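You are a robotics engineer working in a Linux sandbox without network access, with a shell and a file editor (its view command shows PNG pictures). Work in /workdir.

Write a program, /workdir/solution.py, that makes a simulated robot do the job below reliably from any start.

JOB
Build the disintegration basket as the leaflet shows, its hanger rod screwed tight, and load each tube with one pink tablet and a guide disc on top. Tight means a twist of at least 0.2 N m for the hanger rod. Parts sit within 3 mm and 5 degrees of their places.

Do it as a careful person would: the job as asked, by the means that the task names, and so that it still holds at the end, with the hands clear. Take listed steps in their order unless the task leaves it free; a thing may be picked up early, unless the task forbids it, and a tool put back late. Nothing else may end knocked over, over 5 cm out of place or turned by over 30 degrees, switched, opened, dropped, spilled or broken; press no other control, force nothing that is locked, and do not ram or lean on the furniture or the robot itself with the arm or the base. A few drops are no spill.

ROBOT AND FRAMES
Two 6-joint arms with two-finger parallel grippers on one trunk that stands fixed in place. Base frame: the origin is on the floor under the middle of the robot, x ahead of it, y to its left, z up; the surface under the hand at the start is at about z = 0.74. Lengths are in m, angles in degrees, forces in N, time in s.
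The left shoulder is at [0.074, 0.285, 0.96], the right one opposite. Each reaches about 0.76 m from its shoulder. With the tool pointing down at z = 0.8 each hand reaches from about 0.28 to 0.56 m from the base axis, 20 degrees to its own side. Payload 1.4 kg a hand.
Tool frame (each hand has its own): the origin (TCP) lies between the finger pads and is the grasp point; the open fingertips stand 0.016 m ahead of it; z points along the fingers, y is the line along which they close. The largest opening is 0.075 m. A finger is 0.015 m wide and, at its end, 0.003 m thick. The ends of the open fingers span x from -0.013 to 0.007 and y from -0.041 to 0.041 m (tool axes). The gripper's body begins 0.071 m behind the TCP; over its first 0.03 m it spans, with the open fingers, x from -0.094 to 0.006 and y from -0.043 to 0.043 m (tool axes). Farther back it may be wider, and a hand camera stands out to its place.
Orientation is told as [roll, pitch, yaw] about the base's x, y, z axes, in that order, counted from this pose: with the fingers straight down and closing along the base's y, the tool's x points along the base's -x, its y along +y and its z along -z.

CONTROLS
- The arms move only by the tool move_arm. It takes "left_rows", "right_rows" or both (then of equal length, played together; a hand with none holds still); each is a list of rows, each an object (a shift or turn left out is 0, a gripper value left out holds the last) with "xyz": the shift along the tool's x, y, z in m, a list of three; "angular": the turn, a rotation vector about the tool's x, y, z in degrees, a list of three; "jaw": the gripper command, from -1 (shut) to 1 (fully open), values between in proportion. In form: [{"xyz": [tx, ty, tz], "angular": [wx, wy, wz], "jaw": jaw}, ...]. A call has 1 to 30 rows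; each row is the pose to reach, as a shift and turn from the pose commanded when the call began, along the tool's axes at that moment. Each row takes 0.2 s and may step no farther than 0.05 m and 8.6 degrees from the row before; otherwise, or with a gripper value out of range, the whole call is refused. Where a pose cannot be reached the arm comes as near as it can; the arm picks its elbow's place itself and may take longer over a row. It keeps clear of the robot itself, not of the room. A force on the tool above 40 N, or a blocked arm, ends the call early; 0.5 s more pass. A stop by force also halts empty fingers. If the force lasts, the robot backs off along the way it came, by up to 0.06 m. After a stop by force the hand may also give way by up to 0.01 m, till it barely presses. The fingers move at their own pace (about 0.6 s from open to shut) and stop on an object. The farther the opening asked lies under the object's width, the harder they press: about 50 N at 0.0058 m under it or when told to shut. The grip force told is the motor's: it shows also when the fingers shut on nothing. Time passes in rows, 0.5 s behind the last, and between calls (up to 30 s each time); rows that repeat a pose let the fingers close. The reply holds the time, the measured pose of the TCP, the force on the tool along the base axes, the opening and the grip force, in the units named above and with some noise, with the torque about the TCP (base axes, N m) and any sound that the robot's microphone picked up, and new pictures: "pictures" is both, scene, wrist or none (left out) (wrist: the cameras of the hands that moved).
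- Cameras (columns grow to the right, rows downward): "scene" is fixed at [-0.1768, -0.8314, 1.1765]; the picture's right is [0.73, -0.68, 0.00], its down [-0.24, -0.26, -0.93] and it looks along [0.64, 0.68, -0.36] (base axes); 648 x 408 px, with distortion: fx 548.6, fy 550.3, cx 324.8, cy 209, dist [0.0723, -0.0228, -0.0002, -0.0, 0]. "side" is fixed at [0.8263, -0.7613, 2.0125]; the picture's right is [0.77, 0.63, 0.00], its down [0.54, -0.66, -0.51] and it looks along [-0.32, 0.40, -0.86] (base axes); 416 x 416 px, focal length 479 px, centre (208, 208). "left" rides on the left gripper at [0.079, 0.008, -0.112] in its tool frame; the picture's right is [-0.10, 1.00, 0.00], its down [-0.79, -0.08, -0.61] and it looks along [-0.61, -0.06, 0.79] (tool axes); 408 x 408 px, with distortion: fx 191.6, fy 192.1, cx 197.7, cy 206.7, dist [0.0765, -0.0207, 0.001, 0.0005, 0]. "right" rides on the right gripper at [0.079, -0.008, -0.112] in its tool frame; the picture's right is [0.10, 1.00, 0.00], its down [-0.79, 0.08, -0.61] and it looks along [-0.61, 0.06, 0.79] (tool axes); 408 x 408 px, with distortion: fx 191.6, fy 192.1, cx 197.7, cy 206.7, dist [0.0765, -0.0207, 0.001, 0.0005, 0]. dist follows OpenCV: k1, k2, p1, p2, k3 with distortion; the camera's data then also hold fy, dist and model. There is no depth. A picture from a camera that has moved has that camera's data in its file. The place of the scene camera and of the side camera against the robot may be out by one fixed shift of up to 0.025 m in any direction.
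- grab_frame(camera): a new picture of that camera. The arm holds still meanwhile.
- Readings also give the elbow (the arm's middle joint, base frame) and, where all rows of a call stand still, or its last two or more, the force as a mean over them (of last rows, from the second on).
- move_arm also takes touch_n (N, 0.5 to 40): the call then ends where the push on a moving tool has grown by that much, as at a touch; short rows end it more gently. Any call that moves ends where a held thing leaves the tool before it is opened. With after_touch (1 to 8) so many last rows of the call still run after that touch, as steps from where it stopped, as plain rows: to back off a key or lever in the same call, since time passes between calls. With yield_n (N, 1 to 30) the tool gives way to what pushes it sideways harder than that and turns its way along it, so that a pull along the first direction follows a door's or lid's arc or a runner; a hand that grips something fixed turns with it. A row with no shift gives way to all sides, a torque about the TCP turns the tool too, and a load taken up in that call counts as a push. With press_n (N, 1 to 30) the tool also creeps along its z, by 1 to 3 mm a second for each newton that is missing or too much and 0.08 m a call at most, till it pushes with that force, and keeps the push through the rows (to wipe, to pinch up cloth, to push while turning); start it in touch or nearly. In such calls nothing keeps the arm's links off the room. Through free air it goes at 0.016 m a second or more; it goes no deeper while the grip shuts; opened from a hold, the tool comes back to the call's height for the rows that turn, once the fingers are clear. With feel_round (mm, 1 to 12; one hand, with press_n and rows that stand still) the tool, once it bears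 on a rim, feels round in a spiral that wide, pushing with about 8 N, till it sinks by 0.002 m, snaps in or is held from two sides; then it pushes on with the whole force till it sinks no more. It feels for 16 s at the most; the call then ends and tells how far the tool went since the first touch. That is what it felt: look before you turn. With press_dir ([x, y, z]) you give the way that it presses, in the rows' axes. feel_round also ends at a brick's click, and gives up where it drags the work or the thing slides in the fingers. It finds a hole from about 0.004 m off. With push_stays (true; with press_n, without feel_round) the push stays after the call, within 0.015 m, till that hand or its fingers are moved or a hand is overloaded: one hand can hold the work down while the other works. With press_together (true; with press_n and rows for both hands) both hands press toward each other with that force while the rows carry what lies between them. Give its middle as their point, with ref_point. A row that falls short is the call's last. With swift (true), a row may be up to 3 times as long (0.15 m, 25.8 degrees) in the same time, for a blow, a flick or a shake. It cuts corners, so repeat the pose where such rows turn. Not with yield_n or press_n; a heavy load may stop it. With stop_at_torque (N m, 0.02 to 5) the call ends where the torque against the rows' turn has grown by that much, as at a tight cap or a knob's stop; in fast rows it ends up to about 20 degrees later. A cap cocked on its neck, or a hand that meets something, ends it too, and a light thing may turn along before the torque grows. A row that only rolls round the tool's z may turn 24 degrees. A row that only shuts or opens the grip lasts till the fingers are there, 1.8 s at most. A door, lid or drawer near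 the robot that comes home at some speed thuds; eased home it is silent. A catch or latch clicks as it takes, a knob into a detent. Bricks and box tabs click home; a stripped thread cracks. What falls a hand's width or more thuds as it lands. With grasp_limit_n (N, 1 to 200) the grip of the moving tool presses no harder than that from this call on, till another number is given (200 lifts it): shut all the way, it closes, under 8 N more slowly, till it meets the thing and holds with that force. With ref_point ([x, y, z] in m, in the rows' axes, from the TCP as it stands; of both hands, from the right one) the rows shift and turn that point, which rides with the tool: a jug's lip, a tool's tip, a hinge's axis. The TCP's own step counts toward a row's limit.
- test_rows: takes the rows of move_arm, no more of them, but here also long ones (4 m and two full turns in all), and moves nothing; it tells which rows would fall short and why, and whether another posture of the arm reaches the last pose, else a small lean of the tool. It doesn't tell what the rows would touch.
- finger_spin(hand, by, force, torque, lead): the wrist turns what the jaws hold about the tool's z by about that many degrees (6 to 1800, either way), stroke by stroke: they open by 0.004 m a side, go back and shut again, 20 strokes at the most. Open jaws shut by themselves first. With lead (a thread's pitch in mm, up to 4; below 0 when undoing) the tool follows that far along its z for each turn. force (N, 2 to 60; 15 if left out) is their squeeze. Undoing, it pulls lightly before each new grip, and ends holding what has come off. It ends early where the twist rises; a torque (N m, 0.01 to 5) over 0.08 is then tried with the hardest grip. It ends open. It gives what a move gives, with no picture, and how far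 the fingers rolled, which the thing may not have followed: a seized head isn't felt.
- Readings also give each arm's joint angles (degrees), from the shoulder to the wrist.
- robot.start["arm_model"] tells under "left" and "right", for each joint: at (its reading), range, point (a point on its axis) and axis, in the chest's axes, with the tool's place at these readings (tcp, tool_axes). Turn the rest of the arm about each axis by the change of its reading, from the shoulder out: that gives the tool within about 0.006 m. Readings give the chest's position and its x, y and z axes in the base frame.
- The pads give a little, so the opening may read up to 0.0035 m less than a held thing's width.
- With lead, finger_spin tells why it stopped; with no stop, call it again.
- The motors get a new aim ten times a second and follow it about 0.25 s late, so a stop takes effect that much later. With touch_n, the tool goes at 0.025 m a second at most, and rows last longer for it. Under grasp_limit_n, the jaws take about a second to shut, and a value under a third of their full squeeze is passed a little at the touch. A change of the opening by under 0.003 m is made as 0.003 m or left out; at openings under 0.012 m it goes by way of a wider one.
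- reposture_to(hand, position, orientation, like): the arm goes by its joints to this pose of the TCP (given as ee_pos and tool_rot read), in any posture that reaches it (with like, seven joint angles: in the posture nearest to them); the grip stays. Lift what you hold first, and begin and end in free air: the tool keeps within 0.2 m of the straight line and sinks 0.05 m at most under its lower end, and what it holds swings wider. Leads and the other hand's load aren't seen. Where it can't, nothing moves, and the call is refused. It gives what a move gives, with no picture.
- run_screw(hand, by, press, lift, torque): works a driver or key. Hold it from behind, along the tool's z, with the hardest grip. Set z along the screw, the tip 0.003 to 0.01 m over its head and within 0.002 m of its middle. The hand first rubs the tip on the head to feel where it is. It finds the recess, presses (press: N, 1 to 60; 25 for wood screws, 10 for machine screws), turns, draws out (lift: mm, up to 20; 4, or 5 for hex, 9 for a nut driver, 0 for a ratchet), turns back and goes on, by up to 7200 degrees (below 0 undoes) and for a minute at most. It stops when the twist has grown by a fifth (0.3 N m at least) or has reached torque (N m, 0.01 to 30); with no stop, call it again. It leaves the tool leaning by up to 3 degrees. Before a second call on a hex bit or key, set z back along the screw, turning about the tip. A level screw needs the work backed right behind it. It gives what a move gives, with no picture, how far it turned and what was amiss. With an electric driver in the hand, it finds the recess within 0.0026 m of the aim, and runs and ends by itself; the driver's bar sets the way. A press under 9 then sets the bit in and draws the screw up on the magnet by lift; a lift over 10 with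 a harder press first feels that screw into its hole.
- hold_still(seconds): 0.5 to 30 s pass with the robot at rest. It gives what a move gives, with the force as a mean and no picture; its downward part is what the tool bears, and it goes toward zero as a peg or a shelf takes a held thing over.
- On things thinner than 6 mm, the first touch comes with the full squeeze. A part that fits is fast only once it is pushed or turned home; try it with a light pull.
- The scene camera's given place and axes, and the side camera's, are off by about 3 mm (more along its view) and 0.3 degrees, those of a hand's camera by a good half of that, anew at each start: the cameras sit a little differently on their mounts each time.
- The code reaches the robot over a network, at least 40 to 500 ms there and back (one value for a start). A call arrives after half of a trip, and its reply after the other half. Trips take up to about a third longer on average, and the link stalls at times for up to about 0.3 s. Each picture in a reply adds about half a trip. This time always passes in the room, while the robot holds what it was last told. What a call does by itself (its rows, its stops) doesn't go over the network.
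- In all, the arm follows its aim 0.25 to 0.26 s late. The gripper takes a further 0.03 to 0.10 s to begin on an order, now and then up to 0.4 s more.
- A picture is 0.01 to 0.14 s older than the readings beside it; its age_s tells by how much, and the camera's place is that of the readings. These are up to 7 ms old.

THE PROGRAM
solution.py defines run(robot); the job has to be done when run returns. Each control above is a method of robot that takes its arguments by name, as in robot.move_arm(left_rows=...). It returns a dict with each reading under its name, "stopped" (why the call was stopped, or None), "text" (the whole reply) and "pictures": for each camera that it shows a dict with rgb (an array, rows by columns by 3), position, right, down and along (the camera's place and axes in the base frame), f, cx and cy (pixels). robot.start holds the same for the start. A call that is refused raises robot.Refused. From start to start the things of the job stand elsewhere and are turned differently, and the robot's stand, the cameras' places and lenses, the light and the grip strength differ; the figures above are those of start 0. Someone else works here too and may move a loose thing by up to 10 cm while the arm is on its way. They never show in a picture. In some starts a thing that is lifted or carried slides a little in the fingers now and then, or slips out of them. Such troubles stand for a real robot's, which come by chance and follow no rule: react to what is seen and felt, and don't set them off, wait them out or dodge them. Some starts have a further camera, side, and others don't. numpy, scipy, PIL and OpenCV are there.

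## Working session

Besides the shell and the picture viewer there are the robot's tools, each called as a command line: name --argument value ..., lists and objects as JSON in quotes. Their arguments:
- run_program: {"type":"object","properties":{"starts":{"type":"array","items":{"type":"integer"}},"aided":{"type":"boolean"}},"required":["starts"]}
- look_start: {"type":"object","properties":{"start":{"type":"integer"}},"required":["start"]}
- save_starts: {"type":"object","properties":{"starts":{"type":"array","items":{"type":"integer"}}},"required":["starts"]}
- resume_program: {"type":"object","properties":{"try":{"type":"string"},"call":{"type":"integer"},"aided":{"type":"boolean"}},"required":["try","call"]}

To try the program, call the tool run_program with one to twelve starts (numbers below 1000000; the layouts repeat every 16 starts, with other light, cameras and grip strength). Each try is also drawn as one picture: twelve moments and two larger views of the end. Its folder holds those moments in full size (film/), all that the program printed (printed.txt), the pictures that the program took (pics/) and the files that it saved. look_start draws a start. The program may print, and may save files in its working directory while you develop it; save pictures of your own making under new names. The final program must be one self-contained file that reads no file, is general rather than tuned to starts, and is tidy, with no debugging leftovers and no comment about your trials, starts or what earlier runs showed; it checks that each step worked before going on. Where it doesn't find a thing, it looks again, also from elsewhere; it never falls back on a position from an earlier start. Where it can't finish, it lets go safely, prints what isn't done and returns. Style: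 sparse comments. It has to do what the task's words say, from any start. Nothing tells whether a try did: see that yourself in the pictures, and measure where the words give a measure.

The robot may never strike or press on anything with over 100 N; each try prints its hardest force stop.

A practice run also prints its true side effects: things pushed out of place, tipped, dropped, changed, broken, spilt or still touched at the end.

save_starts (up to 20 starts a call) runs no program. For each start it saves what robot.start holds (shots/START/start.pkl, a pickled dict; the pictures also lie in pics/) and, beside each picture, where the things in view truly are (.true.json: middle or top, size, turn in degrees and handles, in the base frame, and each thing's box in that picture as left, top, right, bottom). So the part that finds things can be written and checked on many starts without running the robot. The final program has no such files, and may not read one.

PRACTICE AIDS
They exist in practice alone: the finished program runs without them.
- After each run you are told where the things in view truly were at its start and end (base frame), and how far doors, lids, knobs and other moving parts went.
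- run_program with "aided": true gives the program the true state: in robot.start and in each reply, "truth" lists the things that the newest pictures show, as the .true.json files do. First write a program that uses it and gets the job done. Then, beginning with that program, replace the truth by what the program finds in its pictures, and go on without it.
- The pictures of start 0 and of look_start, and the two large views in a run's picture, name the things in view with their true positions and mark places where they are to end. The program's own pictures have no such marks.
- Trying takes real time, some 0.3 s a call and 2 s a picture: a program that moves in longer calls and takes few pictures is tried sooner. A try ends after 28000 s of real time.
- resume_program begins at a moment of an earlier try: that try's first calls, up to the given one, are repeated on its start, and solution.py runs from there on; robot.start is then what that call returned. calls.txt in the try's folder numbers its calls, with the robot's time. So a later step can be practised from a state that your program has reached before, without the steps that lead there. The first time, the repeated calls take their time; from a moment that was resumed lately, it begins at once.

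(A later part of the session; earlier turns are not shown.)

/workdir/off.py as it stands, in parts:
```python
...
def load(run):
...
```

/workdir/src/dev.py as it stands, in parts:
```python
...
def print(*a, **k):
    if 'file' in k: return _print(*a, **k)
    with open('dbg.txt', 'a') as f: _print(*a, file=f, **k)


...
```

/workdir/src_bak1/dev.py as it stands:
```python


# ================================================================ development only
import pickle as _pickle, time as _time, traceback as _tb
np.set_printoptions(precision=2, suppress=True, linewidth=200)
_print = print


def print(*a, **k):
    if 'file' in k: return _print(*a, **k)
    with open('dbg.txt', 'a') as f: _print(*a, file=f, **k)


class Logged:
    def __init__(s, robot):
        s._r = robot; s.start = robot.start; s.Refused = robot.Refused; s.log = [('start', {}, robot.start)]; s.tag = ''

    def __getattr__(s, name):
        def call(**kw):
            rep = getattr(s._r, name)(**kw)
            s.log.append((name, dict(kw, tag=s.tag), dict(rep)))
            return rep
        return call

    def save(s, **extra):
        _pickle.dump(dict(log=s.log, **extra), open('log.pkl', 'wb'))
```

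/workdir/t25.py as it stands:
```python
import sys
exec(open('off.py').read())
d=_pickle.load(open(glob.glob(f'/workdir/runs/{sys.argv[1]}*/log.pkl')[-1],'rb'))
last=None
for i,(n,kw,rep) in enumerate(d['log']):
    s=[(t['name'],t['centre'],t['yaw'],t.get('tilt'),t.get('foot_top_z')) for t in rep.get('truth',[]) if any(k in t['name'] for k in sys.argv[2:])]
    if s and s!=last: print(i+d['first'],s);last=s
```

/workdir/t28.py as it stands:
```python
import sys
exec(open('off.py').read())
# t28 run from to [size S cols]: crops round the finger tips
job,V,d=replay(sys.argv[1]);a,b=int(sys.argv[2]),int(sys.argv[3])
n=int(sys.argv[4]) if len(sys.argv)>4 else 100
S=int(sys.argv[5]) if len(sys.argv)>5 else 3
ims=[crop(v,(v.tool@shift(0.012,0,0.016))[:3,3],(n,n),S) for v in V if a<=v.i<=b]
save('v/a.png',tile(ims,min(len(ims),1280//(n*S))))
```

run_program --starts '[32,34,35,40]' --aided true

```text
start 32: the program ran to its end; ended at 1533 s after 792 calls; force stops 0; side effects: none; picture: runs/027_start32/film.png
truly, at the start (base frame, m): basket tube middle [0.68, 0.086, 0.779], turned 146.0 degrees; pink test tablet middle [0.734, -0.351, 0.743], turned -115.0 degrees; guide disc middle [0.542, -0.288, 0.759], turned -98.0 degrees; basket tube middle [0.439, -0.025, 0.779], turned 42.0 degrees; pink test tablet middle [0.368, -0.539, 0.743], turned -32.0 degrees; guide disc middle [0.536, -0.334, 0.759], turned -98.0 degrees; basket tube middle [0.34, -0.152, 0.779], turned 23.0 degrees; pink test tablet middle [0.504, -0.211, 0.743], turned -119.0 degrees; guide disc middle [0.529, -0.379, 0.759], turned -98.0 degrees; basket tube middle [0.628, 0.224, 0.779], turned -88.0 degrees; pink test tablet middle [0.573, -0.21, 0.743], turned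 88.0 degrees; guide disc middle [0.523, -0.425, 0.759], turned -98.0 degrees; basket tube middle [0.448, 0.175, 0.753], turned -107.0 degrees; pink test tablet middle [0.404, -0.155, 0.743], turned 12.0 degrees; guide disc middle [0.517, -0.47, 0.759], turned -98.0 degrees; basket tube middle [0.554, 0.061, 0.787], turned 120.0 degrees
truly, at the end (base frame, m): basket tube middle [0.577, -0.094, 0.799], turned 105.0 degrees; pink test tablet middle [0.734, -0.351, 0.743], turned -115.0 degrees; guide disc middle [0.542, -0.288, 0.759], turned -98.0 degrees; basket tube middle [0.576, -0.126, 0.799], turned 21.0 degrees; pink test tablet middle [0.368, -0.539, 0.743], turned -32.0 degrees; guide disc middle [0.536, -0.334, 0.759], turned -98.0 degrees; basket tube middle [0.448, -0.049, 0.753], turned 165.0 degrees; pink test tablet middle [0.504, -0.211, 0.743], turned -119.0 degrees; guide disc middle [0.529, -0.379, 0.759], turned -98.0 degrees; basket tube middle [0.55, -0.079, 0.799], turned -19.0 degrees; pink test tablet middle [0.573, -0.21, 0.743], turned 88.0 degrees; guide disc middle [0.523, -0.425, 0.759], turned -98.0 degrees; basket tube middle [0.55, -0.141, 0.799], turned 136.0 degrees; pink test tablet middle [0.404, -0.155, 0.743], turned 12.0 degrees; guide disc middle [0.517, -0.47, 0.759], turned -98.0 degrees; basket tube middle [0.479, -0.109, 0.771], turned -21.0 degrees
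undone ['6 x tablet to be put in', '6 x disc to be put in', 'the rod to be screwed tight']

start 34: the program ran to its end; ended at 1915 s after 1039 calls; force stops 0; side effects: none; picture: runs/027_start34/film.png
truly, at the start (base frame, m): basket tube middle [0.342, 0.146, 0.779], turned -109.0 degrees; pink test tablet middle [0.543, -0.294, 0.743], turned 143.0 degrees; guide disc middle [0.391, -0.145, 0.759], turned -92.0 degrees; basket tube middle [0.281, 0.079, 0.779], turned -172.0 degrees; pink test tablet middle [0.59, -0.042, 0.743], turned -136.0 degrees; guide disc middle [0.39, -0.191, 0.759], turned -92.0 degrees; basket tube middle [0.528, 0.337, 0.787], turned 22.0 degrees; pink test tablet middle [0.47, -0.372, 0.743], turned -150.0 degrees; guide disc middle [0.388, -0.237, 0.759], turned -92.0 degrees; basket tube middle [0.363, 0.27, 0.753], turned 99.0 degrees; pink test tablet middle [0.261, -0.282, 0.743], turned 5.0 degrees; guide disc middle [0.387, -0.283, 0.759], turned -92.0 degrees; basket tube middle [0.566, -0.09, 0.779], turned 149.0 degrees; pink test tablet middle [0.511, -0.229, 0.743], turned 112.0 degrees; guide disc middle [0.385, -0.329, 0.759], turned -92.0 degrees; basket tube middle [0.596, 0.006, 0.779], turned 125.0 degrees
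truly, at the end (base frame, m): basket tube middle [0.477, -0.026, 0.799], turned -121.0 degrees; pink test tablet middle [0.48, -0.028, 0.763], turned 112.0 degrees; guide disc middle [0.451, 0.022, 0.771], turned 12.0 degrees; basket tube middle [0.423, -0.025, 0.799], turned -132.0 degrees; guide disc middle [0.477, -0.026, 0.771], turned -131.0 degrees; basket tube middle [0.478, 0.006, 0.799], turned -61.0 degrees; pink test tablet middle [0.451, 0.021, 0.763], turned -50.0 degrees; guide disc middle [0.423, -0.026, 0.771], turned -132.0 degrees; basket tube middle [0.449, -0.041, 0.799], turned -60.0 degrees; pink test tablet middle [0.424, 0.005, 0.763], turned 76.0 degrees; guide disc middle [0.45, -0.042, 0.771], turned -171.0 degrees; basket tube middle [0.424, 0.006, 0.799], turned 157.0 degrees; pink test tablet middle [0.424, -0.026, 0.763], turned 132.0 degrees; guide disc middle [0.424, 0.006, 0.771], turned 47.0 degrees; basket tube middle [0.451, 0.021, 0.799], turned 120.0 degrees; pink test tablet middle [0.479, 0.006, 0.763], turned 90.0 degrees
undone []

start 35: the program ran to its end; ended at 2099 s after 1055 calls; force stops 1, the hardest at 40 N; side effects: ci barb tipped; ci throat tipped; ci barb was pushed out of place; ci throat was pushed out of place; picture: runs/027_start35/film.png
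truly, at the start (base frame, m): basket tube middle [0.599, 0.355, 0.779], turned -152.0 degrees; pink test tablet middle [0.311, 0.127, 0.743], turned -34.0 degrees; guide disc middle [0.381, -0.206, 0.759], turned -88.0 degrees; basket tube middle [0.271, 0.078, 0.779], turned -8.0 degrees; pink test tablet middle [0.499, -0.454, 0.743], turned -50.0 degrees; guide disc middle [0.382, -0.252, 0.759], turned -88.0 degrees; basket tube middle [0.576, -0.006, 0.779], turned -153.0 degrees; pink test tablet middle [0.495, -0.403, 0.743], turned -1.0 degrees; guide disc middle [0.383, -0.298, 0.759], turned -88.0 degrees; basket tube middle [0.586, 0.138, 0.753], turned 88.0 degrees; pink test tablet middle [0.56, -0.116, 0.743], turned -83.0 degrees; guide disc middle [0.384, -0.344, 0.759], turned -88.0 degrees; basket tube middle [0.525, 0.267, 0.787], turned -158.0 degrees; pink test tablet middle [0.459, -0.27, 0.743], turned -175.0 degrees; guide disc middle [0.386, -0.39, 0.759], turned -88.0 degrees; basket tube middle [0.478, 0.047, 0.779], turned -69.0 degrees
truly, at the end (base frame, m): basket tube middle [0.45, -0.091, 0.799], turned -153.0 degrees; pink test tablet middle [0.426, -0.074, 0.763], turned -67.0 degrees; guide disc middle [0.381, -0.206, 0.759], turned -88.0 degrees; basket tube middle [0.478, -0.045, 0.799], turned 0.0 degrees; guide disc middle [0.382, -0.252, 0.759], turned -88.0 degrees; basket tube middle [0.424, -0.044, 0.799], turned -153.0 degrees; guide disc middle [0.383, -0.298, 0.759], turned -88.0 degrees; basket tube middle [0.423, -0.075, 0.799], turned -128.0 degrees; pink test tablet middle [0.453, -0.09, 0.763], turned -126.0 degrees; guide disc middle [0.384, -0.344, 0.759], turned -88.0 degrees; basket tube middle [0.451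, -0.029, 0.799], turned 171.0 degrees; guide disc middle [0.386, -0.39, 0.759], turned -88.0 degrees; basket tube middle [0.477, -0.076, 0.799], turned -81.0 degrees; pink test tablet middle [0.424, -0.045, 0.763], turned 7.0 degrees; guide disc middle [0.387, -0.436, 0.759], turned -88.0 degrees; top plate middle [0.45, -0.06, 0.845], turned -31.0 degrees
undone ['1 x tablet to be put in', '6 x disc to be put in']

start 40: the program ran to its end; ended at 1414 s after 877 calls; force stops 0; side effects: none; picture: runs/027_start40/film.png
truly, at the start (base frame, m): basket tube middle [0.602, 0.023, 0.779], turned 87.0 degrees; pink test tablet middle [0.603, -0.041, 0.743], turned -116.0 degrees; guide disc middle [0.42, -0.179, 0.759], turned -77.0 degrees; basket tube middle [0.536, 0.042, 0.779], turned 55.0 degrees; pink test tablet middle [0.409, 0.082, 0.743], turned -153.0 degrees; guide disc middle [0.43, -0.224, 0.759], turned -77.0 degrees; basket tube middle [0.359, -0.061, 0.779], turned -124.0 degrees; pink test tablet middle [0.418, -0.011, 0.743], turned 31.0 degrees; guide disc middle [0.441, -0.268, 0.759], turned -77.0 degrees; basket tube middle [0.346, 0.042, 0.779], turned -104.0 degrees; pink test tablet middle [0.323, -0.323, 0.743], turned -47.0 degrees; guide disc middle [0.451, -0.313, 0.759], turned -77.0 degrees; basket tube middle [0.35, -0.009, 0.779], turned -104.0 degrees; pink test tablet middle [0.593, -0.436, 0.743], turned 33.0 degrees; guide disc middle [0.462, -0.358, 0.759], turned -77.0 degrees; basket tube middle [0.634, 0.107, 0.779], turned 22.0 degrees
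truly, at the end (base frame, m): basket tube middle [0.474, -0.044, 0.799], turned 86.0 degrees; pink test tablet middle [0.501, -0.031, 0.763], turned -117.0 degrees; guide disc middle [0.527, -0.045, 0.771], turned -69.0 degrees; basket tube middle [0.5, -0.091, 0.799], turned 54.0 degrees; pink test tablet middle [0.473, -0.075, 0.763], turned -172.0 degrees; guide disc middle [0.474, -0.044, 0.771], turned 54.0 degrees; basket tube middle [0.527, -0.076, 0.799], turned -135.0 degrees; pink test tablet middle [0.473, -0.044, 0.763], turned 0.0 degrees; guide disc middle [0.5, -0.091, 0.771], turned -156.0 degrees; basket tube middle [0.5, -0.029, 0.799], turned -95.0 degrees; pink test tablet middle [0.501, -0.091, 0.763], turned -107.0 degrees; guide disc middle [0.526, -0.076, 0.771], turned -97.0 degrees; basket tube middle [0.526, -0.045, 0.799], turned -75.0 degrees; pink test tablet middle [0.527, -0.075, 0.763], turned 22.0 degrees; guide disc middle [0.473, -0.076, 0.771], turned -38.0 degrees; basket tube middle [0.473, -0.076, 0.799], turned -18.0 degrees
undone []
```

```bash
cd /workdir; cat > s.sh <<'E'
#!/bin/bash
# s.sh run [pattern]: short log
grep -E "${2:-^[A-Z][A-Z]|^[a-z]}" runs/$1/dbg.txt | grep -v "^DUMP" | cut -c1-${3:-170}
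E
chmod +x s.sh; ./s.sh 027_start32 | awk '!/^(tube|top plate|rod|disc|tablet) \[/ || n++<5' | head -90
```

```text
calibration 21 [2.9 1.8 2.6 0.7 3.  2.4 1.4 1.8 1.1 1.7 2.3 2.3 4.6 1.9 1.9 1.3 1.2 0.7 1.  2.1 1.2] [ 0.55 -0.11 -0.01] [array([-0.4 ,  0.11, -0.11, -1.09, -0.78, -1.  ]
tube [(0.68, 552, 58, 786), (0.67, 447, 173, 753), (0.66, 627, 221, 779), (0.6, 678, 83, 778), (0.57, 336, -154, 779), (0.52, 437, -28, 778)]
top plate [(0.97, 504, 291, 749)]
rod [(0.8, 637, -328, 758)]
disc [(0.97, 511, -474, 757), (0.96, 518, -428, 757), (0.95, 525, -383, 757), (0.95, 504, -519, 757), (0.95, 531, -337, 757), (0.93, 538, -292, 757), (0.46, 765, 525, 746
tablet [(0.95, 361, -541, 745), (0.9, 649, -206, 742), (0.89, 400, -157, 743), (0.86, 569, -214, 742), (0.79, 501, -215, 742), (0.5, 359, -519, 755), (0.45, 728, -356, 74
TUBE 4 [ 336.35 -153.92  778.83] ('right', 3.2, True, 35, 35) call 33
SETBACK no clear way call 35
TUBE 4 [436.77 -28.16 778.83] ('right', 3.2, True, 35, 35) call 51
TUBE 5 [ 336.8  -153.67  778.78] ('right', 5.7, True, 35, 35) call 83
SETBACK no clear way call 83
TUBE 5 [552.34  58.11 793.87] ('right', 6.0, True, 35, 35) call 102
SETBACK the tube is not where it was call 106
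TUBE 5 [552.34  57.87 793.9 ] ('right', 6.2, True, 35, 35) call 124
SETBACK the tube is not where it was call 127
TUBE 5 [626.82 220.74 778.9 ] ('left', 8.2, True, 50, 50) call 145
SETBACK the left arm was stopped: stopped in row 4 (left hand): the held thing left the tool; the commanded pose is now the measured one call 160
TUBE 5 [678.33  82.05 778.95] ('left', 8.4, True, 50, 50) call 177
TUBE 0 [624.04 160.82 760.17] ('left', 8.6, True, 36, 60) call 219
TUBE 1 [ 336.6  -153.66  778.92] ('right', 3.3, True, 30, 30) call 298
TUBE 2 [552.63  57.89 785.94] ('right', 5.4, True, 35, 35) call 344
TUBE 3 [447.04 172.74 753.02] ('right', 11.4, True, 35, 55) call 377
TOP PLATE 0 [503.89 290.59 749.38] ('left', 6.2, True, 45, 45) call 414
ROD 0 [ 636.87 -327.93  830.  ] ('right', 4.0, True, 30, 30) call 442
STROKE 0 0 0.0 [0.0, 0.04, 0.02]
SETBACK the rod did not come tight call 521
STROKE 0 0 0.0 [0.01, 0.0, 0.03]
SETBACK the rod did not come tight call 547
STROKE 0 0 0.0 [0.0, 0.01, -0.01]
SETBACK the rod did not come tight call 574
STROKE 0 0 0.0 [0.0, 0.0, 0.0]
SETBACK the rod did not come tight call 601
STROKE 0 0 0.0 [0.01, 0.04, -0.03]
SETBACK the rod did not come tight call 626
STROKE 0 0 0.0 [0.0, 0.03, 0.02]
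SETBACK the rod did not come tight call 652
STROKE 0 0 0.0 [0.0, -0.01, -0.02]
SETBACK the rod did not come tight call 680
STROKE 0 0 0.0 [0.01, 0.01, 0.0]
SETBACK the rod did not come tight call 708
STROKE 0 0 0.0 [-0.01, 0.01, 0.0]
SETBACK the rod did not come tight call 733
STROKE 0 0 0.0 [0.01, -0.02, 0.02]
SETBACK the rod did not come tight call 762
STROKE 0 0 0.0 [0.0, 0.02, 0.03]
SETBACK the rod did not come tight call 789
```

View /workdir/runs/027_start32/film.png

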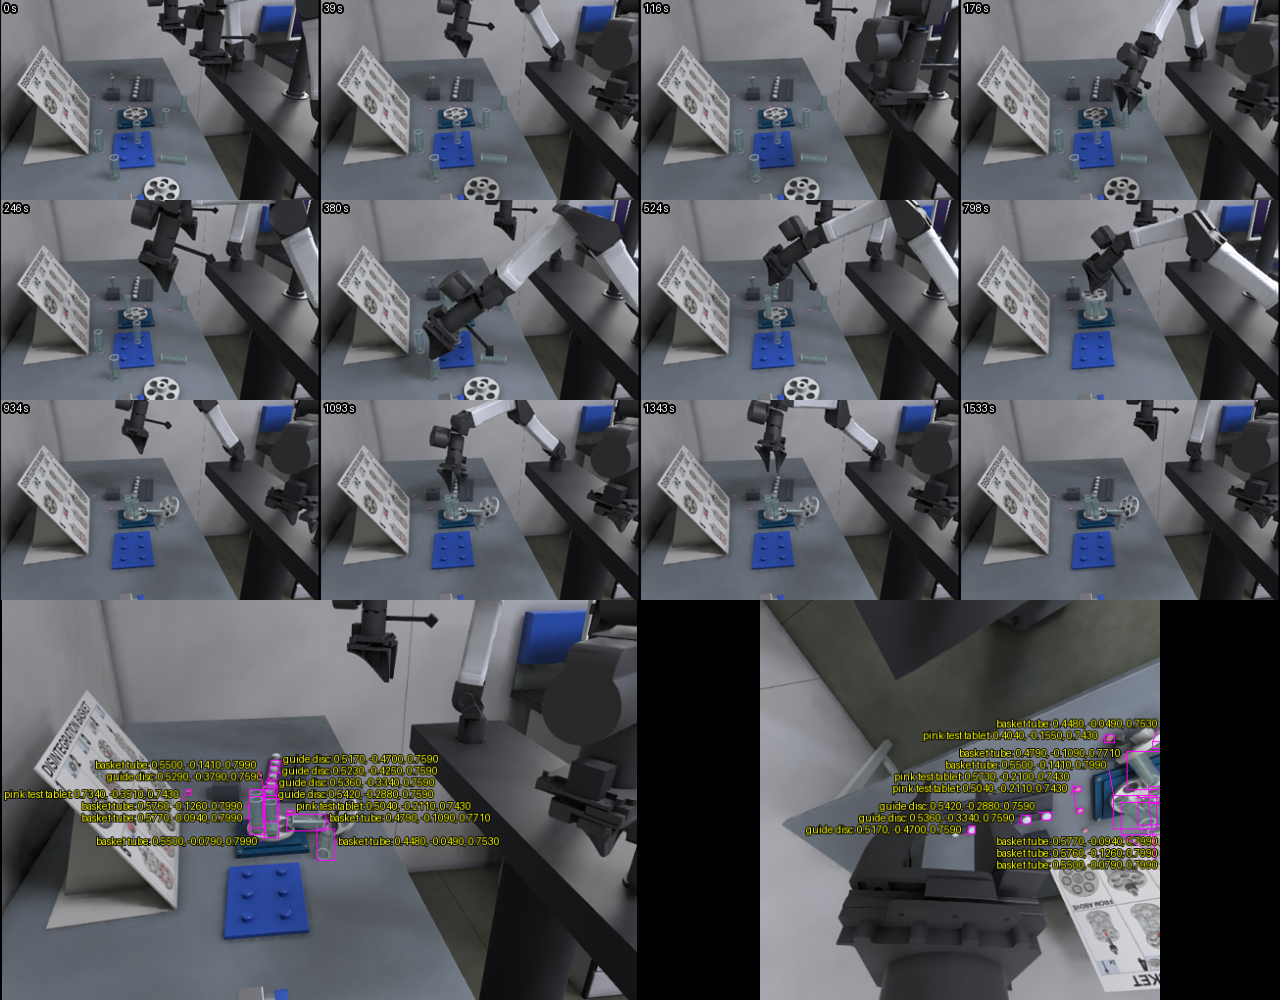

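```bash
cd /workdir && sed -n '/^ROD 0/,/^SETBACK/p' runs/027_start32/dbg.txt | cut -c1-160 | sed 's/ lead \[\([^]]*\)\]/ L[\1]/' | head -120
```

```text
ROD 0 [ 636.87 -327.93  830.  ] ('right', 4.0, True, 30, 30) call 442
  go left 2 -0.002 [ 228.  399. 1000.] [ 30.  -5. 106.  80.  -0.  -0.]
  go right 2 -0.002 [ 632. -328.  897.] [-3. 54. 47. 49. -2. -3.]
  sight rod 0.41 58 [ 1.77  0.33 -1.27]
   glide [-1.91 -1.23 -3.86 -0.26  0.62 -0.08] L[-1.18  0.41 -1.55  0.   -0.    0.  ] 0.0 [1.5, 0.6, 0.2] 
   glide [-0.9  -1.16  2.26 -0.19  0.32 -0.24] L[ 0.37  3.56  1.34  0.   -0.    0.  ] 0.2 [3.2, -0.8, -0.1] 
   glide [-0.75 -1.06  3.63 -0.2   0.22 -0.33] L[ 1.08  5.17 -0.35  0.   -0.    0.  ] 0.3 [-1.2, -1.1, -0.1] 
  sight rod 0.46 134 [ 0.46 -0.07 -0.28]
   glide [ 0.99 -0.57  1.89 -0.27 -0.23 -0.29] L[ 1.65  5.96 -3.08  0.   -0.    0.  ] 0.3 [-2.2, 0.5, 0.3] 
   glide [ 0.27  0.12 -0.87 -0.27 -0.03 -0.28] L[ 0.91  6.39 -4.5   0.    0.    0.  ] 0.3 [1.2, 0.0, 0.0] 
   glide [-0.34  0.52 -0.14 -0.27  0.07 -0.28] L[ 0.7   6.3  -3.84  0.    0.    0.  ] 0.3 [0.5, -0.3, 0.4] 
   glide [ 0.52  0.52  0.62 -0.27 -0.03 -0.25] L[ 0.84  3.67 -3.74  0.    0.    0.  ] 0.16 [-0.3, 0.4, 1.4] 
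   glide [-1.27  0.41 -3.51 -0.34  0.27 -0.19] L[ 0.4   2.08 -4.2   0.    0.    0.  ] 0.05 [-0.3, 0.8, 0.5] 
  tips 80.67623851597587 [-1.27  0.41 -3.51]
  width 0.0253 21.7
   glide [-3.2  -0.06 -7.98 -0.32  0.77 -0.09] L[ 0.4   2.08 -4.2   0.    0.    0.  ] 0.06 [-5.8, -0.2, -2.7] 
   glide [-3.09  0.4  -5.98  0.29  0.85  0.01] L[ 2.8   2.12  1.78  0.24 -0.58  0.07] 0.0 [5.4, -0.5, 0.3] 
   glide [-3.67  0.52 -8.95  0.3   0.85  0.09] L[ 5.12  1.82  6.26  0.02 -1.21  0.06] 0.02 [0.7, 0.0, -2.5] 
   glide [-2.73  0.15 -1.08  0.2   0.45  0.12] L[ 7.87  1.43 12.98 -0.2  -1.85 -0.01] 0.04 [-1.7, 0.4, -3.4] 
   glide [ 3.89 -0.18 11.43 -0.03 -0.89 -0.04] L[ 9.91  1.32 13.79 -0.2  -1.85 -0.01] 0.08 [-4.7, 1.2, -3.1] 
  go right 3 -0.002 [ 542. -115.  974.] [21. 38. 58. 55.  1.  1.]
  load [109.     0.87] [-0.05 -0.49 -0.04] [ 0.33  1.   -0.18]
  top plate 0.76 158 [ 0.05 -0.32  0.33] [-0.17  0.06 -0.46]
   glide [-1.81 -1.29 -1.   -0.1   0.39  0.17] L[ 7.07  2.25 10.67  0.73 -2.1  -0.  ] 0.0 [-0.3, 0.2, -2.1] 
   glide [ 0.56 -0.47  3.14  0.11 -0.06 -0.1 ] L[ 7.71  5.09 11.42  0.73 -2.1  -0.  ] 0.23 [3.2, 0.9, 0.6] 
   glide [-1.82 -1.19 -1.78 -0.04  0.4  -0.28] L[ 7.12  5.89  9.07  0.73 -2.1  -0.  ] 0.3 [3.6, 0.2, -0.7] 
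   glide [ 1.52  0.4   4.51  0.24 -0.24 -0.32] L[ 8.48  6.78 10.4   0.73 -2.1  -0.  ] 0.3 [1.7, 0.2, 0.2] 
   glide [-0.46 -0.13 -2.23  0.13  0.14 -0.23] L[ 7.34  6.48  7.02  0.73 -2.1  -0.  ] 0.21 [2.3, 1.0, -0.8] 
   glide [ 0.59  0.13  0.94  0.18 -0.05 -0.29] L[ 7.69  6.58  8.69  0.73 -2.1  -0.  ] 0.27 [1.3, 0.5, -0.7] 
   glide [ 1.54  0.5   3.01  0.24 -0.24 -0.24] L[ 7.24  6.48  7.98  0.73 -2.1  -0.  ] 0.22 [0.4, 0.0, 0.1] 
   glide [-0.35 -0.01 -4.53  0.13  0.14 -0.22] L[ 6.09  6.1   5.72  0.73 -2.1  -0.  ] 0.3 [2.9, 0.8, -0.8] 
   glide [-0.62 -0.13 -0.93  0.16  0.05 -0.21] L[ 6.35  6.11  9.12  0.73 -2.1  -0.  ] 0.29 [10.9, 4.3, 0.4] 
   glide [ 0.75  0.19  2.13  0.24 -0.24 -0.3 ] L[ 6.82  6.21  9.82  0.73 -2.1  -0.  ] 0.28 [2.3, 0.9, -1.1] 
   glide [-1.67 -0.55 -2.9   0.1   0.23 -0.27] L[ 6.25  6.07  8.22  0.73 -2.1  -0.  ] 0.25 [3.3, 1.2, -0.2] 
  load [114.    0.9] [ 0.18  0.   -0.23] [ 0.08  0.46 -0.04]
  top plate 0.79 163 [-0.16 -0.65  0.31] [-0.18  0.04 -0.38]
   glide [-0.16 -0.03  0.77  0.04  0.09 -0.38] L[ 7.51  6.48 10.39  0.73 -2.1  -0.  ] 0.27 [3.5, 1.1, -1.5] 
  load [113.    0.9] [ 0.08 -0.07  0.1 ] [-0.12 -0.59  0.07]
  top plate 0.77 159 [-0.32 -0.49  0.21] [-0.17  0.09 -0.43]
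   glide [ 0.55 -0.23  3.65  0.25 -0.4  -0.29] L[ 7.63  6.5   9.82  0.73 -2.1  -0.  ] 0.29 [2.2, 0.7, 0.1] 
   glide [-1.35 -0.46 -2.59  0.05 -0.04 -0.25] L[ 7.2   6.72  7.08  0.73 -2.1  -0.  ] 0.3 [3.0, 0.3, -1.2] 
   glide [ 1.07  0.73  3.23  0.31 -0.59 -0.22] L[ 8.21  7.06  9.02  0.73 -2.1  -0.  ] 0.23 [-1.9, -1.9, -1.3] 
   glide [ 1.45  0.88  1.53  0.31 -0.59 -0.22] L[ 7.41  6.51  6.6   0.73 -2.1  -0.  ] 0.22 [0.7, 1.1, 0.1] 
   glide [-0.15 -0.03 -0.92  0.14 -0.33 -0.2 ] L[ 6.32  5.85  5.45  0.73 -2.1  -0.  ] 0.15 [2.4, 0.4, -0.8] 
  load [105.     0.83] [ 0.18 -0.09 -0.24] [-0.09  1.96  0.05]
  top plate 0.76 158 [-0.2  -0.88 -0.07] [-0.14  0.1  -0.43]
   glide [-1.3  -0.78 -4.08 -0.14  0.29 -0.23] L[ 6.43  5.88  6.14  0.73 -2.1  -0.  ] 0.22 [3.2, 1.4, -0.6] 
   glide [ 0.01  0.01 -1.83  0.03  0.03 -0.24] L[ 7.4   6.46  9.2   0.73 -2.1  -0.  ] 0.29 [3.1, 0.7, 0.0] 
  load [102.    0.8] [ 0.14 -0.06  0.15] [ 0.    1.14 -0.  ]
  top plate 0.78 161 [-0.08 -0.91  0.23] [-0.26  0.07 -0.48]
   glide [-0.62  0.13  0.03  0.08  0.18 -0.1 ] L[ 7.39  6.45 10.57  0.73 -2.1  -0.  ] 0.3 [12.7, 4.4, 2.0] 
   glide [-1.21  0.37  0.93  0.13  0.3  -0.07] L[ 7.86  6.35 10.55  0.73 -2.1  -0.  ] 0.13 [1.9, 0.6, -0.2] 
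   glide [0.26 0.84 1.59 0.22 0.02 0.06] L[ 9.08  5.28  9.85  0.73 -2.1  -0.  ] 0.0 [-3.6, -0.7, -2.2] 
   glide [ 0.93  0.98  0.48  0.25 -0.08 -0.  ] L[ 8.88  4.65  8.66  0.73 -2.1  -0.  ] 0.06 [2.6, 1.4, -0.3] 
   glide [ 0.38  0.38  0.2   0.14 -0.01 -0.02] L[ 8.33  3.55  8.3   0.73 -2.1  -0.  ] 0.02 [2.0, 0.7, -0.6] 
   glide [ 6.23  2.59  8.47  0.66 -1.41  0.03] L[ 8.04  3.27  8.15  0.73 -2.1  -0.  ] 0.04 [4.0, 1.6, 3.4] 
   glide [12.44  4.45 12.98  1.12 -2.61  0.04] L[ 8.04  3.27  8.15  0.73 -2.1  -0.  ] 0.0 [5.8, 2.8, 6.0] 
  enter [0. 0. 0.] [12.44  4.45 -0.02]
   glide [ 1.11  0.12  3.88  0.33 -0.57  0.08] L[ 8.04  3.27  8.15  0.73 -2.1  -0.  ] 0.03 [0.5, 0.6, -0.8] 
   glide [-0.22 -0.77 -1.18  0.27 -0.39  0.01] L[ 7.21  3.18  5.24  0.73 -2.1  -0.  ] 0.0 [9.1, 4.9, 1.5] 
   glide [-0.72 -1.15 -2.07  0.2  -0.2  -0.17] L[ 6.66  5.61  6.13  0.73 -2.1  -0.  ] 0.28 [2.1, -0.3, 0.0] 
   glide [ 0.09 -0.64  1.41  0.26 -0.39 -0.19] L[ 7.15  6.62  7.68  0.73 -2.1  -0.  ] 0.3 [1.4, -0.1, -1.3] 
   glide [ 0.44  1.02  1.58  0.36 -0.47 -0.14] L[ 7.08  7.09  6.62  0.73 -2.1  -0.  ] 0.3 [2.4, 0.4, 0.4] 
   glide [ 0.26  1.1   0.89  0.33 -0.37 -0.06] L[ 7.47  4.46  5.43  0.73 -2.1  -0.  ] 0.12 [1.2, -0.5, -1.1] 
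   glide [-0.31  0.58 -2.89  0.23 -0.3  -0.01] L[ 7.57  2.89  4.77  0.73 -2.1  -0.  ] 0.02 [1.8, 0.2, 0.1] 
   glide [-0.73 -1.12 -0.17  0.18 -0.1   0.  ] L[ 7.84  2.34  6.94  0.73 -2.1  -0.  ] 0.0 [1.2, 0.6, -0.2] 
   glide [ 1.39 -0.51  1.98  0.3  -0.48 -0.06] L[ 7.67  5.05  7.07  0.73 -2.1  -0.  ] 0.17 [0.7, 0.7, -0.8] 
   glide [11.1   2.8   8.    0.89 -2.17 -0.18] L[ 6.31  6.27  5.58  0.73 -2.1  -0.  ] 0.26 [4.8, 1.1, 4.2] 
   glide [13.67  3.9  12.39  1.23 -3.   -0.14] L[ 6.31  6.27  5.58  0.73 -2.1  -0.  ] 0.19 [0.0, 0.4, 1.5] 
  enter [-0.  0.  0.] [13.67  3.9  -0.61]
   glide [ 0.44 -0.35  0.51  0.22 -0.51 -0.13] L[ 6.31  6.27  5.58  0.73 -2.1  -0.  ] 0.28 [2.8, 2.0, 0.6] 
   glide [-0.45 -0.69 -0.97  0.16 -0.32 -0.14] L[ 5.94  6.64  5.19  0.73 -2.1  -0.  ] 0.29 [1.1, 0.5, -0.4] 
  enter [ 0.09 -1.    0.  ] [-0.45 -0.69 -8.97]
   glide [ 3.78 -0.32  4.33  0.42 -1.17 -0.24] L[ 5.94  6.64  5.19  0.73 -2.1  -0.  ] 0.3 [2.3, 0.4, 1.1] 
   glide [18.34  5.48 20.56  1.36 -4.   -0.26] L[ 3.56  3.98  3.12  0.44 -1.26 -0.  ] 0.3 [8.9, 3.2, 5.2] 
   glide [ 7.16  1.34  8.86  0.45 -1.57 -0.18] L[ 2.14  2.39  1.87  0.26 -0.76 -0.  ] 0.08 [1.9, 0.5, 1.3] 
   glide [ 8.26  0.64  6.43  0.2  -1.53 -0.06] L[ 1.28  1.43  1.12  0.16 -0.45 -0.  ] 0.0 [0.5, 0.6, 1.1] 
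  stud [8.26 0.64 0.43]
   glide [ -3.42  -0.87 -10.42  -0.29   0.94   0.12] L[-2.2   2.31 -3.56  0.    0.    0.  ] 0.09 [0.6, 0.0, -1.1] 
DUMP 513
  go right 2 -0.0002 [ 545. -117.  916.] [ 18.  49.  50.  64. -18. -44.]
  top plate 0.45 91 [ 0.54  0.22 -3.82] [-0.23  0.39 -0.38]
   glide [ 0.79 -1.3   2.81 -0.21  0.12  0.1 ] L[ 1.58  1.78  3.12  0.   -0.   -0.  ] 0.08 [2.2, 1.0, 0.9] 
   glide [ 0.92 -1.31  1.   -0.21  0.12  0.06] L[ 0.47  4.14  1.01  0.   -0.   -0.  ] 0.22 [1.6, 0.4, -0.1] 
   glide [-0.1  -0.47 -0.27 -0.2   0.39 -0.09] L[-0.42  5.66  0.25  0.   -0.   -0.  ] 0.3 [1.4, -0.1, 1.2] 
   glide [ 0.51 -0.28  0.79 -0.18  0.19 -0.08] L[-0.35  6.01  0.46  0.   -0.    0.  ] 0.3 [2.5, 0.1, 0.8] 
STROKE 0 0 0.0 [0.0, 0.04, 0.02]
   glide [ 2.04  2.12  4.94  0.24 -0.41  0.06] L[ 0.33  6.19  2.31  0.   -0.    0.  ] 0.3 [-3.0, -1.4, -1.0] 
SETBACK the rod did not come tight call 521
```

```bash
cd /workdir && python3 t25.py 027_start32 rod plate | awk '$1>=470 && $1<=516' | sed 's/hanger rod/R/;s/top plate/L/' | cut -c1-190; python3 t28.py 027_start32 455 515 130 3
```

```text
(no output)
```

View /workdir/v/a.png

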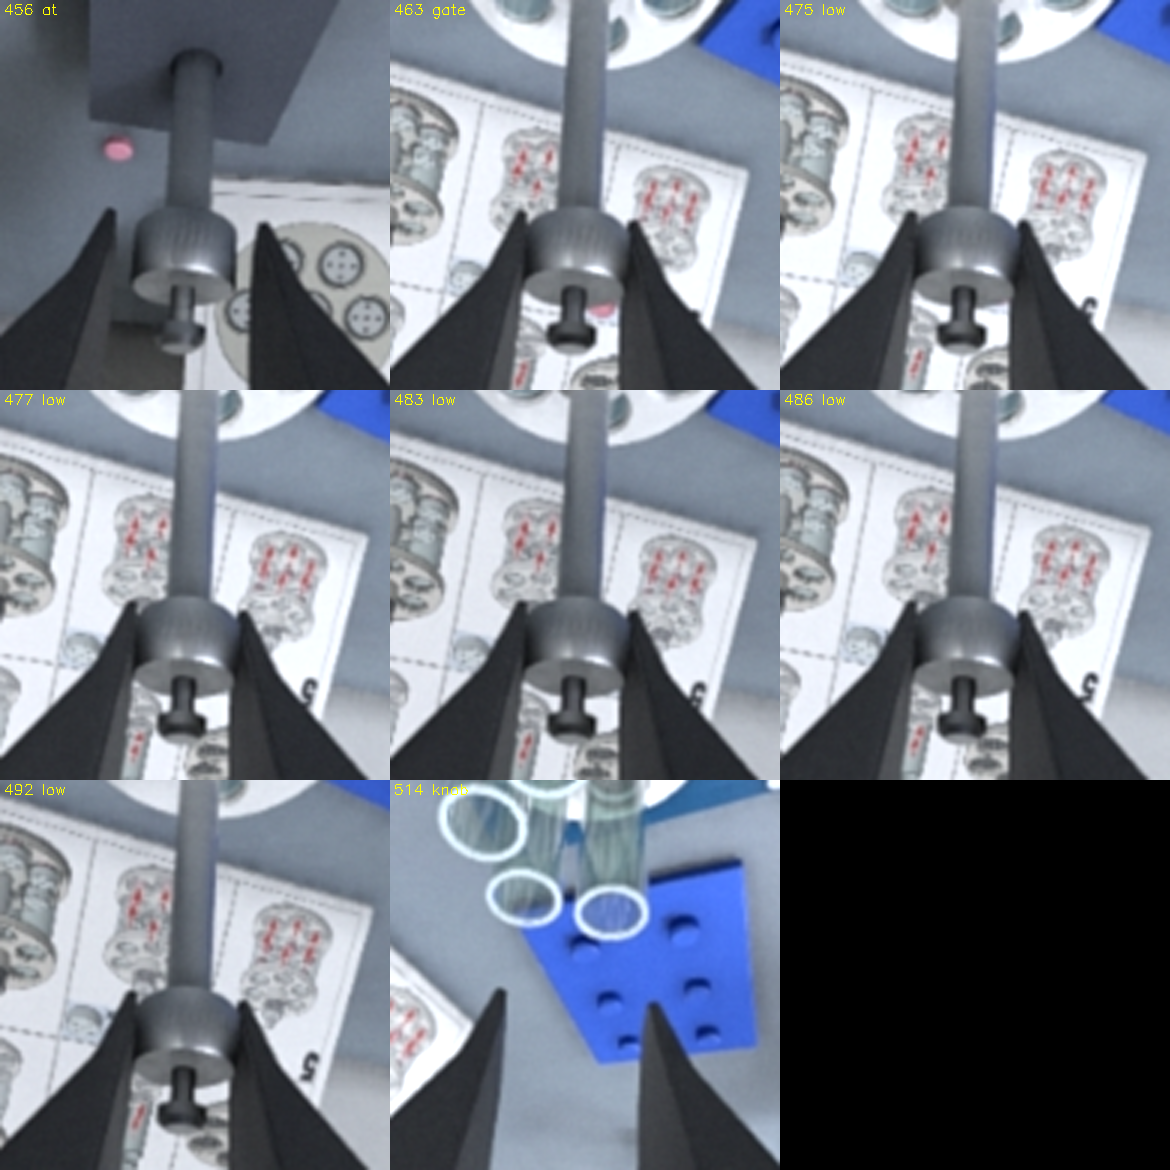

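```bash
cd /workdir && cat > t36.py <<'E'
import sys
exec(open('off.py').read())
# t36 run from to name: truth per call, compact
d=_pickle.load(open(glob.glob(f'/workdir/runs/{sys.argv[1]}*/log.pkl')[-1],'rb'));last=None
for i,(n,kw,rep) in enumerate(d['log']):
    c=i+d['first']
    if not int(sys.argv[2])<=c<=int(sys.argv[3]): continue
    s=' '.join(f"{t['name'].split()[-1]}({t['centre'][0]*1e3:.0f},{t['centre'][1]*1e3:.0f},{t['centre'][2]*1e3:.0f};{t.get('tilt')})" for t in rep.get('truth',[]) if any(k in t['name'] for k in sys.argv[4:]))
    side='left' if 'left_rows' in kw else 'right'
    if s!=last: print(c,kw.get('tag'),np.array(rep.get(side+'_ee_pos',[0]))*1e3,s);last=s
E
python3 t36.py 027_start32 486 514 tube rod plate; grep -n "^4[89][0-9]\|^5[01][0-9]" runs/027_start32/calls.txt | cut -c1-150 | tail -25; ls runs/027_start32/film
```

```text
486 low [0.] tube(577,-95,799;0) tube(577,-126,799;0) tube(523,-95,799;0) tube(550,-79,799;180) tube(550,-140,799;0) tube(524,-126,799;0)
493 low [ 548.  -108.   964.2] tube(577,-95,799;0) tube(577,-126,799;0) tube(524,-95,799;0) tube(550,-79,799;180) tube(550,-140,799;0) tube(524,-126,799;0)
505 low [ 552.1 -106.4  963.2] tube(577,-95,799;0) tube(577,-126,799;0) tube(523,-95,799;0) tube(550,-79,799;180) tube(550,-140,799;0) tube(524,-126,799;0)
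510 low [ 548.5 -108.3  911.7] tube(577,-95,799;1) tube(576,-126,799;0) tube(524,-92,799;3) tube(552,-78,799;178) tube(549,-140,799;1) tube(522,-123,799;3)
511 low [ 550.  -109.2  883.4] tube(585,-94,801;14) tube(584,-125,800;11) tube(532,-90,801;15) tube(559,-77,801;164) tube(556,-138,800;11) tube(530,-122,800;13)
512 low [ 546.7 -109.6  881.6] tube(577,-94,799;0) tube(576,-126,799;0) tube(510,-97,801;21) tube(550,-79,799;180) tube(550,-141,799;0) tube(511,-128,801;19)
513 low [ 543.4 -110.8  914.8] tube(577,-94,799;0) tube(576,-126,799;0) tube(448,-49,753;90) tube(550,-79,799;180) tube(550,-141,799;0) tube(479,-109,771;113)
495:495 878.1 s move_arm
496:496 879.5 s move_arm
497:497 880.9 s move_arm
498:498 882.4 s move_arm
499:499 883.8 s move_arm
500:500 885.2 s move_arm
501:501 886.6 s move_arm
502:502 888.0 s move_arm
503:503 889.4 s move_arm
504:504 890.6 s move_arm
505:505 891.7 s move_arm
506:506 893.3 s move_arm
507:507 894.5 s move_arm
508:508 896.2 s move_arm
509:509 897.6 s move_arm
510:510 899.1 s move_arm
511:511 900.5 s move_arm
512:512 902.1 s move_arm
513:513 903.9 s move_arm
514:514 907.0 s move_arm
515:515 908.5 s move_arm
516:516 909.7 s move_arm
517:517 910.7 s move_arm
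518:518 911.7 s move_arm
519:519 913.9 s move_arm
00_0s.png
01_39s.png
02_116s.png
03_176s.png
04_246s.png
05_380s.png
06_524s.png
07_798s.png
08_934s.png
09_1093s.png
10_1343s.png
11_1533s.png
```

```bash
cd /workdir && for s in 34 35 40; do echo == $s; ./s.sh 027_start$s '^[A-Z][A-Z]|  hole|  snug' 130 | awk '/^STROKE/{n++; if(n<2||$3!=18)print; next} {print}' | grep -v "^TUBE.*True\|^DISC.*True\|^TABLET.*True" ; done
```

```text
== 34
SETBACK no clear way call 93
SETBACK no clear way call 110
SETBACK no clear way call 225
SETBACK no clear way call 243
TOP PLATE 0 [285.52 -32.24 749.35] ('right', 3.2, True, 30, 30) call 289
ROD 0 [ 580.11 -218.33  830.  ] ('right', 3.5, True, 30, 30) call 314
STROKE 0 18 0.0249 [-0.08, 0.09, 0.08]
  snug 7 [0.01, -0.13, 0.32]
  snug 8 [0.02, -0.07, 0.37]
STROKE 16 8 0.0249 [0.02, -0.07, 0.37]
SETBACK the top plate is not in its place call 682
  hole 0.2 0.08 48 [ 0.75  0.28 -1.51] [(0.771, 0)]
  hole 0.167 0.02 37 [-0.27  1.09 -1.18] [(0.771, 0)]
  hole 0.175 0.02 45 [-1.14  0.51 -3.04] [(0.771, 0)]
  hole 0.122 0.09 41 [-1.58 -0.04 -0.54] []
SETBACK the disc was missed call 883
SETBACK the top plate is not in its place call 931
  hole 0.169 0.03 39 [-1.3   0.3  -2.43] [(0.771, 0)]
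  hole 0.122 0.17 49 [0.18 0.67 0.32] [(0.771, 1)]
== 35
TUBE 2 [569.69 133.34 752.97] ('left', 5.2, False, 29, 60) call 195
SETBACK the left arm was stopped: stopped in row 5 (left hand): the arm was blocked (forearm on something outside); the commanded 
SETBACK no clear way call 237
SETBACK no clear way call 254
SETBACK no clear way call 271
SETBACK no clear way call 288
TOP PLATE 0 [292.12 -97.86 749.29] ('right', 3.2, True, 20, 20) call 330
SETBACK the top plate does not go in call 436
TOP PLATE 0 [254.53  -3.28 749.58] ('right', 3.3, True, 20, 20) call 463
ROD 0 [ 583.39 -265.92  830.  ] ('right', 3.5, True, 25, 25) call 487
STROKE 0 18 0.025 [0.08, 0.0, 0.11]
  snug 8 [0.08, 0.07, 0.26]
  snug 9 [0.07, 0.02, 0.26]
  snug 10 [-0.01, 0.1, 0.25]
  snug 11 [0.16, 0.09, 0.35]
  snug 12 [-0.02, 0.03, 0.37]
STROKE 18 12 0.0246 [-0.02, 0.03, 0.37]
SETBACK the tablet missed its tube call 707
SETBACK the top plate is not in its place call 764
SETBACK the tablet is not where it was call 790
SETBACK the tablet is not where it was call 808
SETBACK the top plate is not in its place call 842
SETBACK the tablet is not where it was call 873
SETBACK the tablet is not where it was call 937
SETBACK the tablet is not where it was call 980
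SETBACK no tablet is in sight call 1019
SETBACK no tablet is in sight call 1054
== 40
TOP PLATE 0 [372.26 270.57 749.16] ('left', 3.4, True, 30, 30) call 306
ROD 0 [ 600.73 -240.56  830.  ] ('right', 3.6, True, 30, 30) call 336
STROKE 0 18 0.025 [-0.06, -0.08, 0.02]
  snug 7 [0.01, -0.04, 0.34]
  snug 8 [-0.05, 0.01, 0.34]
  snug 9 [-0.1, 0.06, 0.44]
STROKE 16 9 0.0245 [-0.1, 0.06, 0.44]
  hole 0.179 0.02 47 [-0.6   0.8  -0.76] [(0.771, 0)]
  hole 0.189 0.03 40 [-0.24 -1.52 -4.24] [(0.771, 0)]
  hole 0.145 0.11 43 [-0.78  0.85 -1.08] [(0.771, 6)]
  hole 0.12 0.02 47 [ 0.42  0.34 -0.99] [(0.771, 0)]
  hole 0.141 0.15 46 [ 0.64  0.32 -0.42] [(0.771, 0)]
  hole 0.041 0.29 23 [-0.23 -0.59 -2.27] []
  hole 0.041 0.31 19 [-0.28 -0.49 -2.52] []
  hole 0.132 0.05 48 [-0.41  2.98 -0.98] []
```

```bash
cd /workdir && for s in 32 34 35; do grep -B2 "SETBACK no clear" runs/027_start$s/dbg.txt | grep -v "glide\|^--\|SETB" | cut -c1-120; done; sed -n '/^TUBE 2.*call 195/,/^SETBACK/p' runs/027_start35/dbg.txt | grep -v glide | cut -c1-250
```

```text
  go left 2 -0.005 [ 228.  399. 1000.] [ 30.  -5. 106.  80.  -0.  -0.]
  go right 2 -0.002 [ 332. -156.  848.] [ 28.  -4. 145.   5.  -1.  -2.]
TUBE 5 [ 336.8  -153.67  778.78] ('right', 5.7, True, 35, 35) call 83
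  go right 2 -0.0013 [ 332. -156.  848.] [ 28.  -4. 145.   5.  -1.  -2.]
TUBE 0 [281.98  83.4  779.  ] ('left', 3.2, True, 30, 30) call 93
  go left 3 -0.002 [280.  87. 849.] [-41.   1. 138.  13.  10.  16.]
  go right 2 -0.005 [ 234. -403. 1000.] [-30.  -5. 106.  80.   0.   0.]
  go left 2 -0.002 [280.  88. 848.] [-40.  -2. 143.   6.  12.  16.]
TUBE 2 [281.9   83.38 779.  ] ('left', 6.1, True, 25, 25) call 225
  go left 3 -0.002 [280.  87. 859.] [-42.   3. 131.  22.   8.  16.]
  go right 2 -0.005 [ 234. -403. 1000.] [-30.  -5. 106.  80.   0.   0.]
  go left 2 -0.002 [280.  87. 859.] [-43.   3. 131.  22.   8.  16.]
  go right 2 -0.005 [ 234. -400. 1000.] [-30.  -5. 106.  80.  -0.  -0.]
  go left 2 -0.002 [250.  33. 858.] [-48.  -0. 140.   5.  21.  26.]
  go right 2 -0.005 [ 234. -400. 1000.] [-30.  -5. 106.  80.  -0.  -0.]
  go left 2 -0.002 [250.  32. 858.] [-49.   2. 135.  12.  18.  26.]
  go right 2 -0.005 [ 234. -400. 1000.] [-30.  -5. 106.  80.  -0.  -0.]
  go left 2 -0.002 [250.  31. 859.] [-52.   8. 125.  25.  12.  25.]
  go right 2 -0.005 [ 234. -400. 1000.] [-30.  -5. 106.  80.  -0.  -0.]
  go left 2 -0.002 [250.  33. 857.] [-48.  -0. 140.   6.  21.  26.]
TUBE 2 [569.69 133.34 752.97] ('left', 5.2, False, 29, 60) call 195
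  go left 4 -0.002 [539. 134. 796.] [-21.  46.  85.  22.  -9. -17.]
  sight tube 0.46 44 [ 0.23  0.17 -0.44]
  sight tube 0.46 89 [ 0.72 -0.05 -0.62]
  tips 30.649765554788313 [ 0.17 -0.26  1.48]
  width 0.0246 25.1
  go left 4 -0.0023 [389. 392. 845.] [ 40.  58.  84.  79.  47. -41.]
SETBACK the left arm was stopped: stopped in row 5 (left hand): the arm was blocked (forearm on something outside); the commanded pose is now the measured one call 209
```

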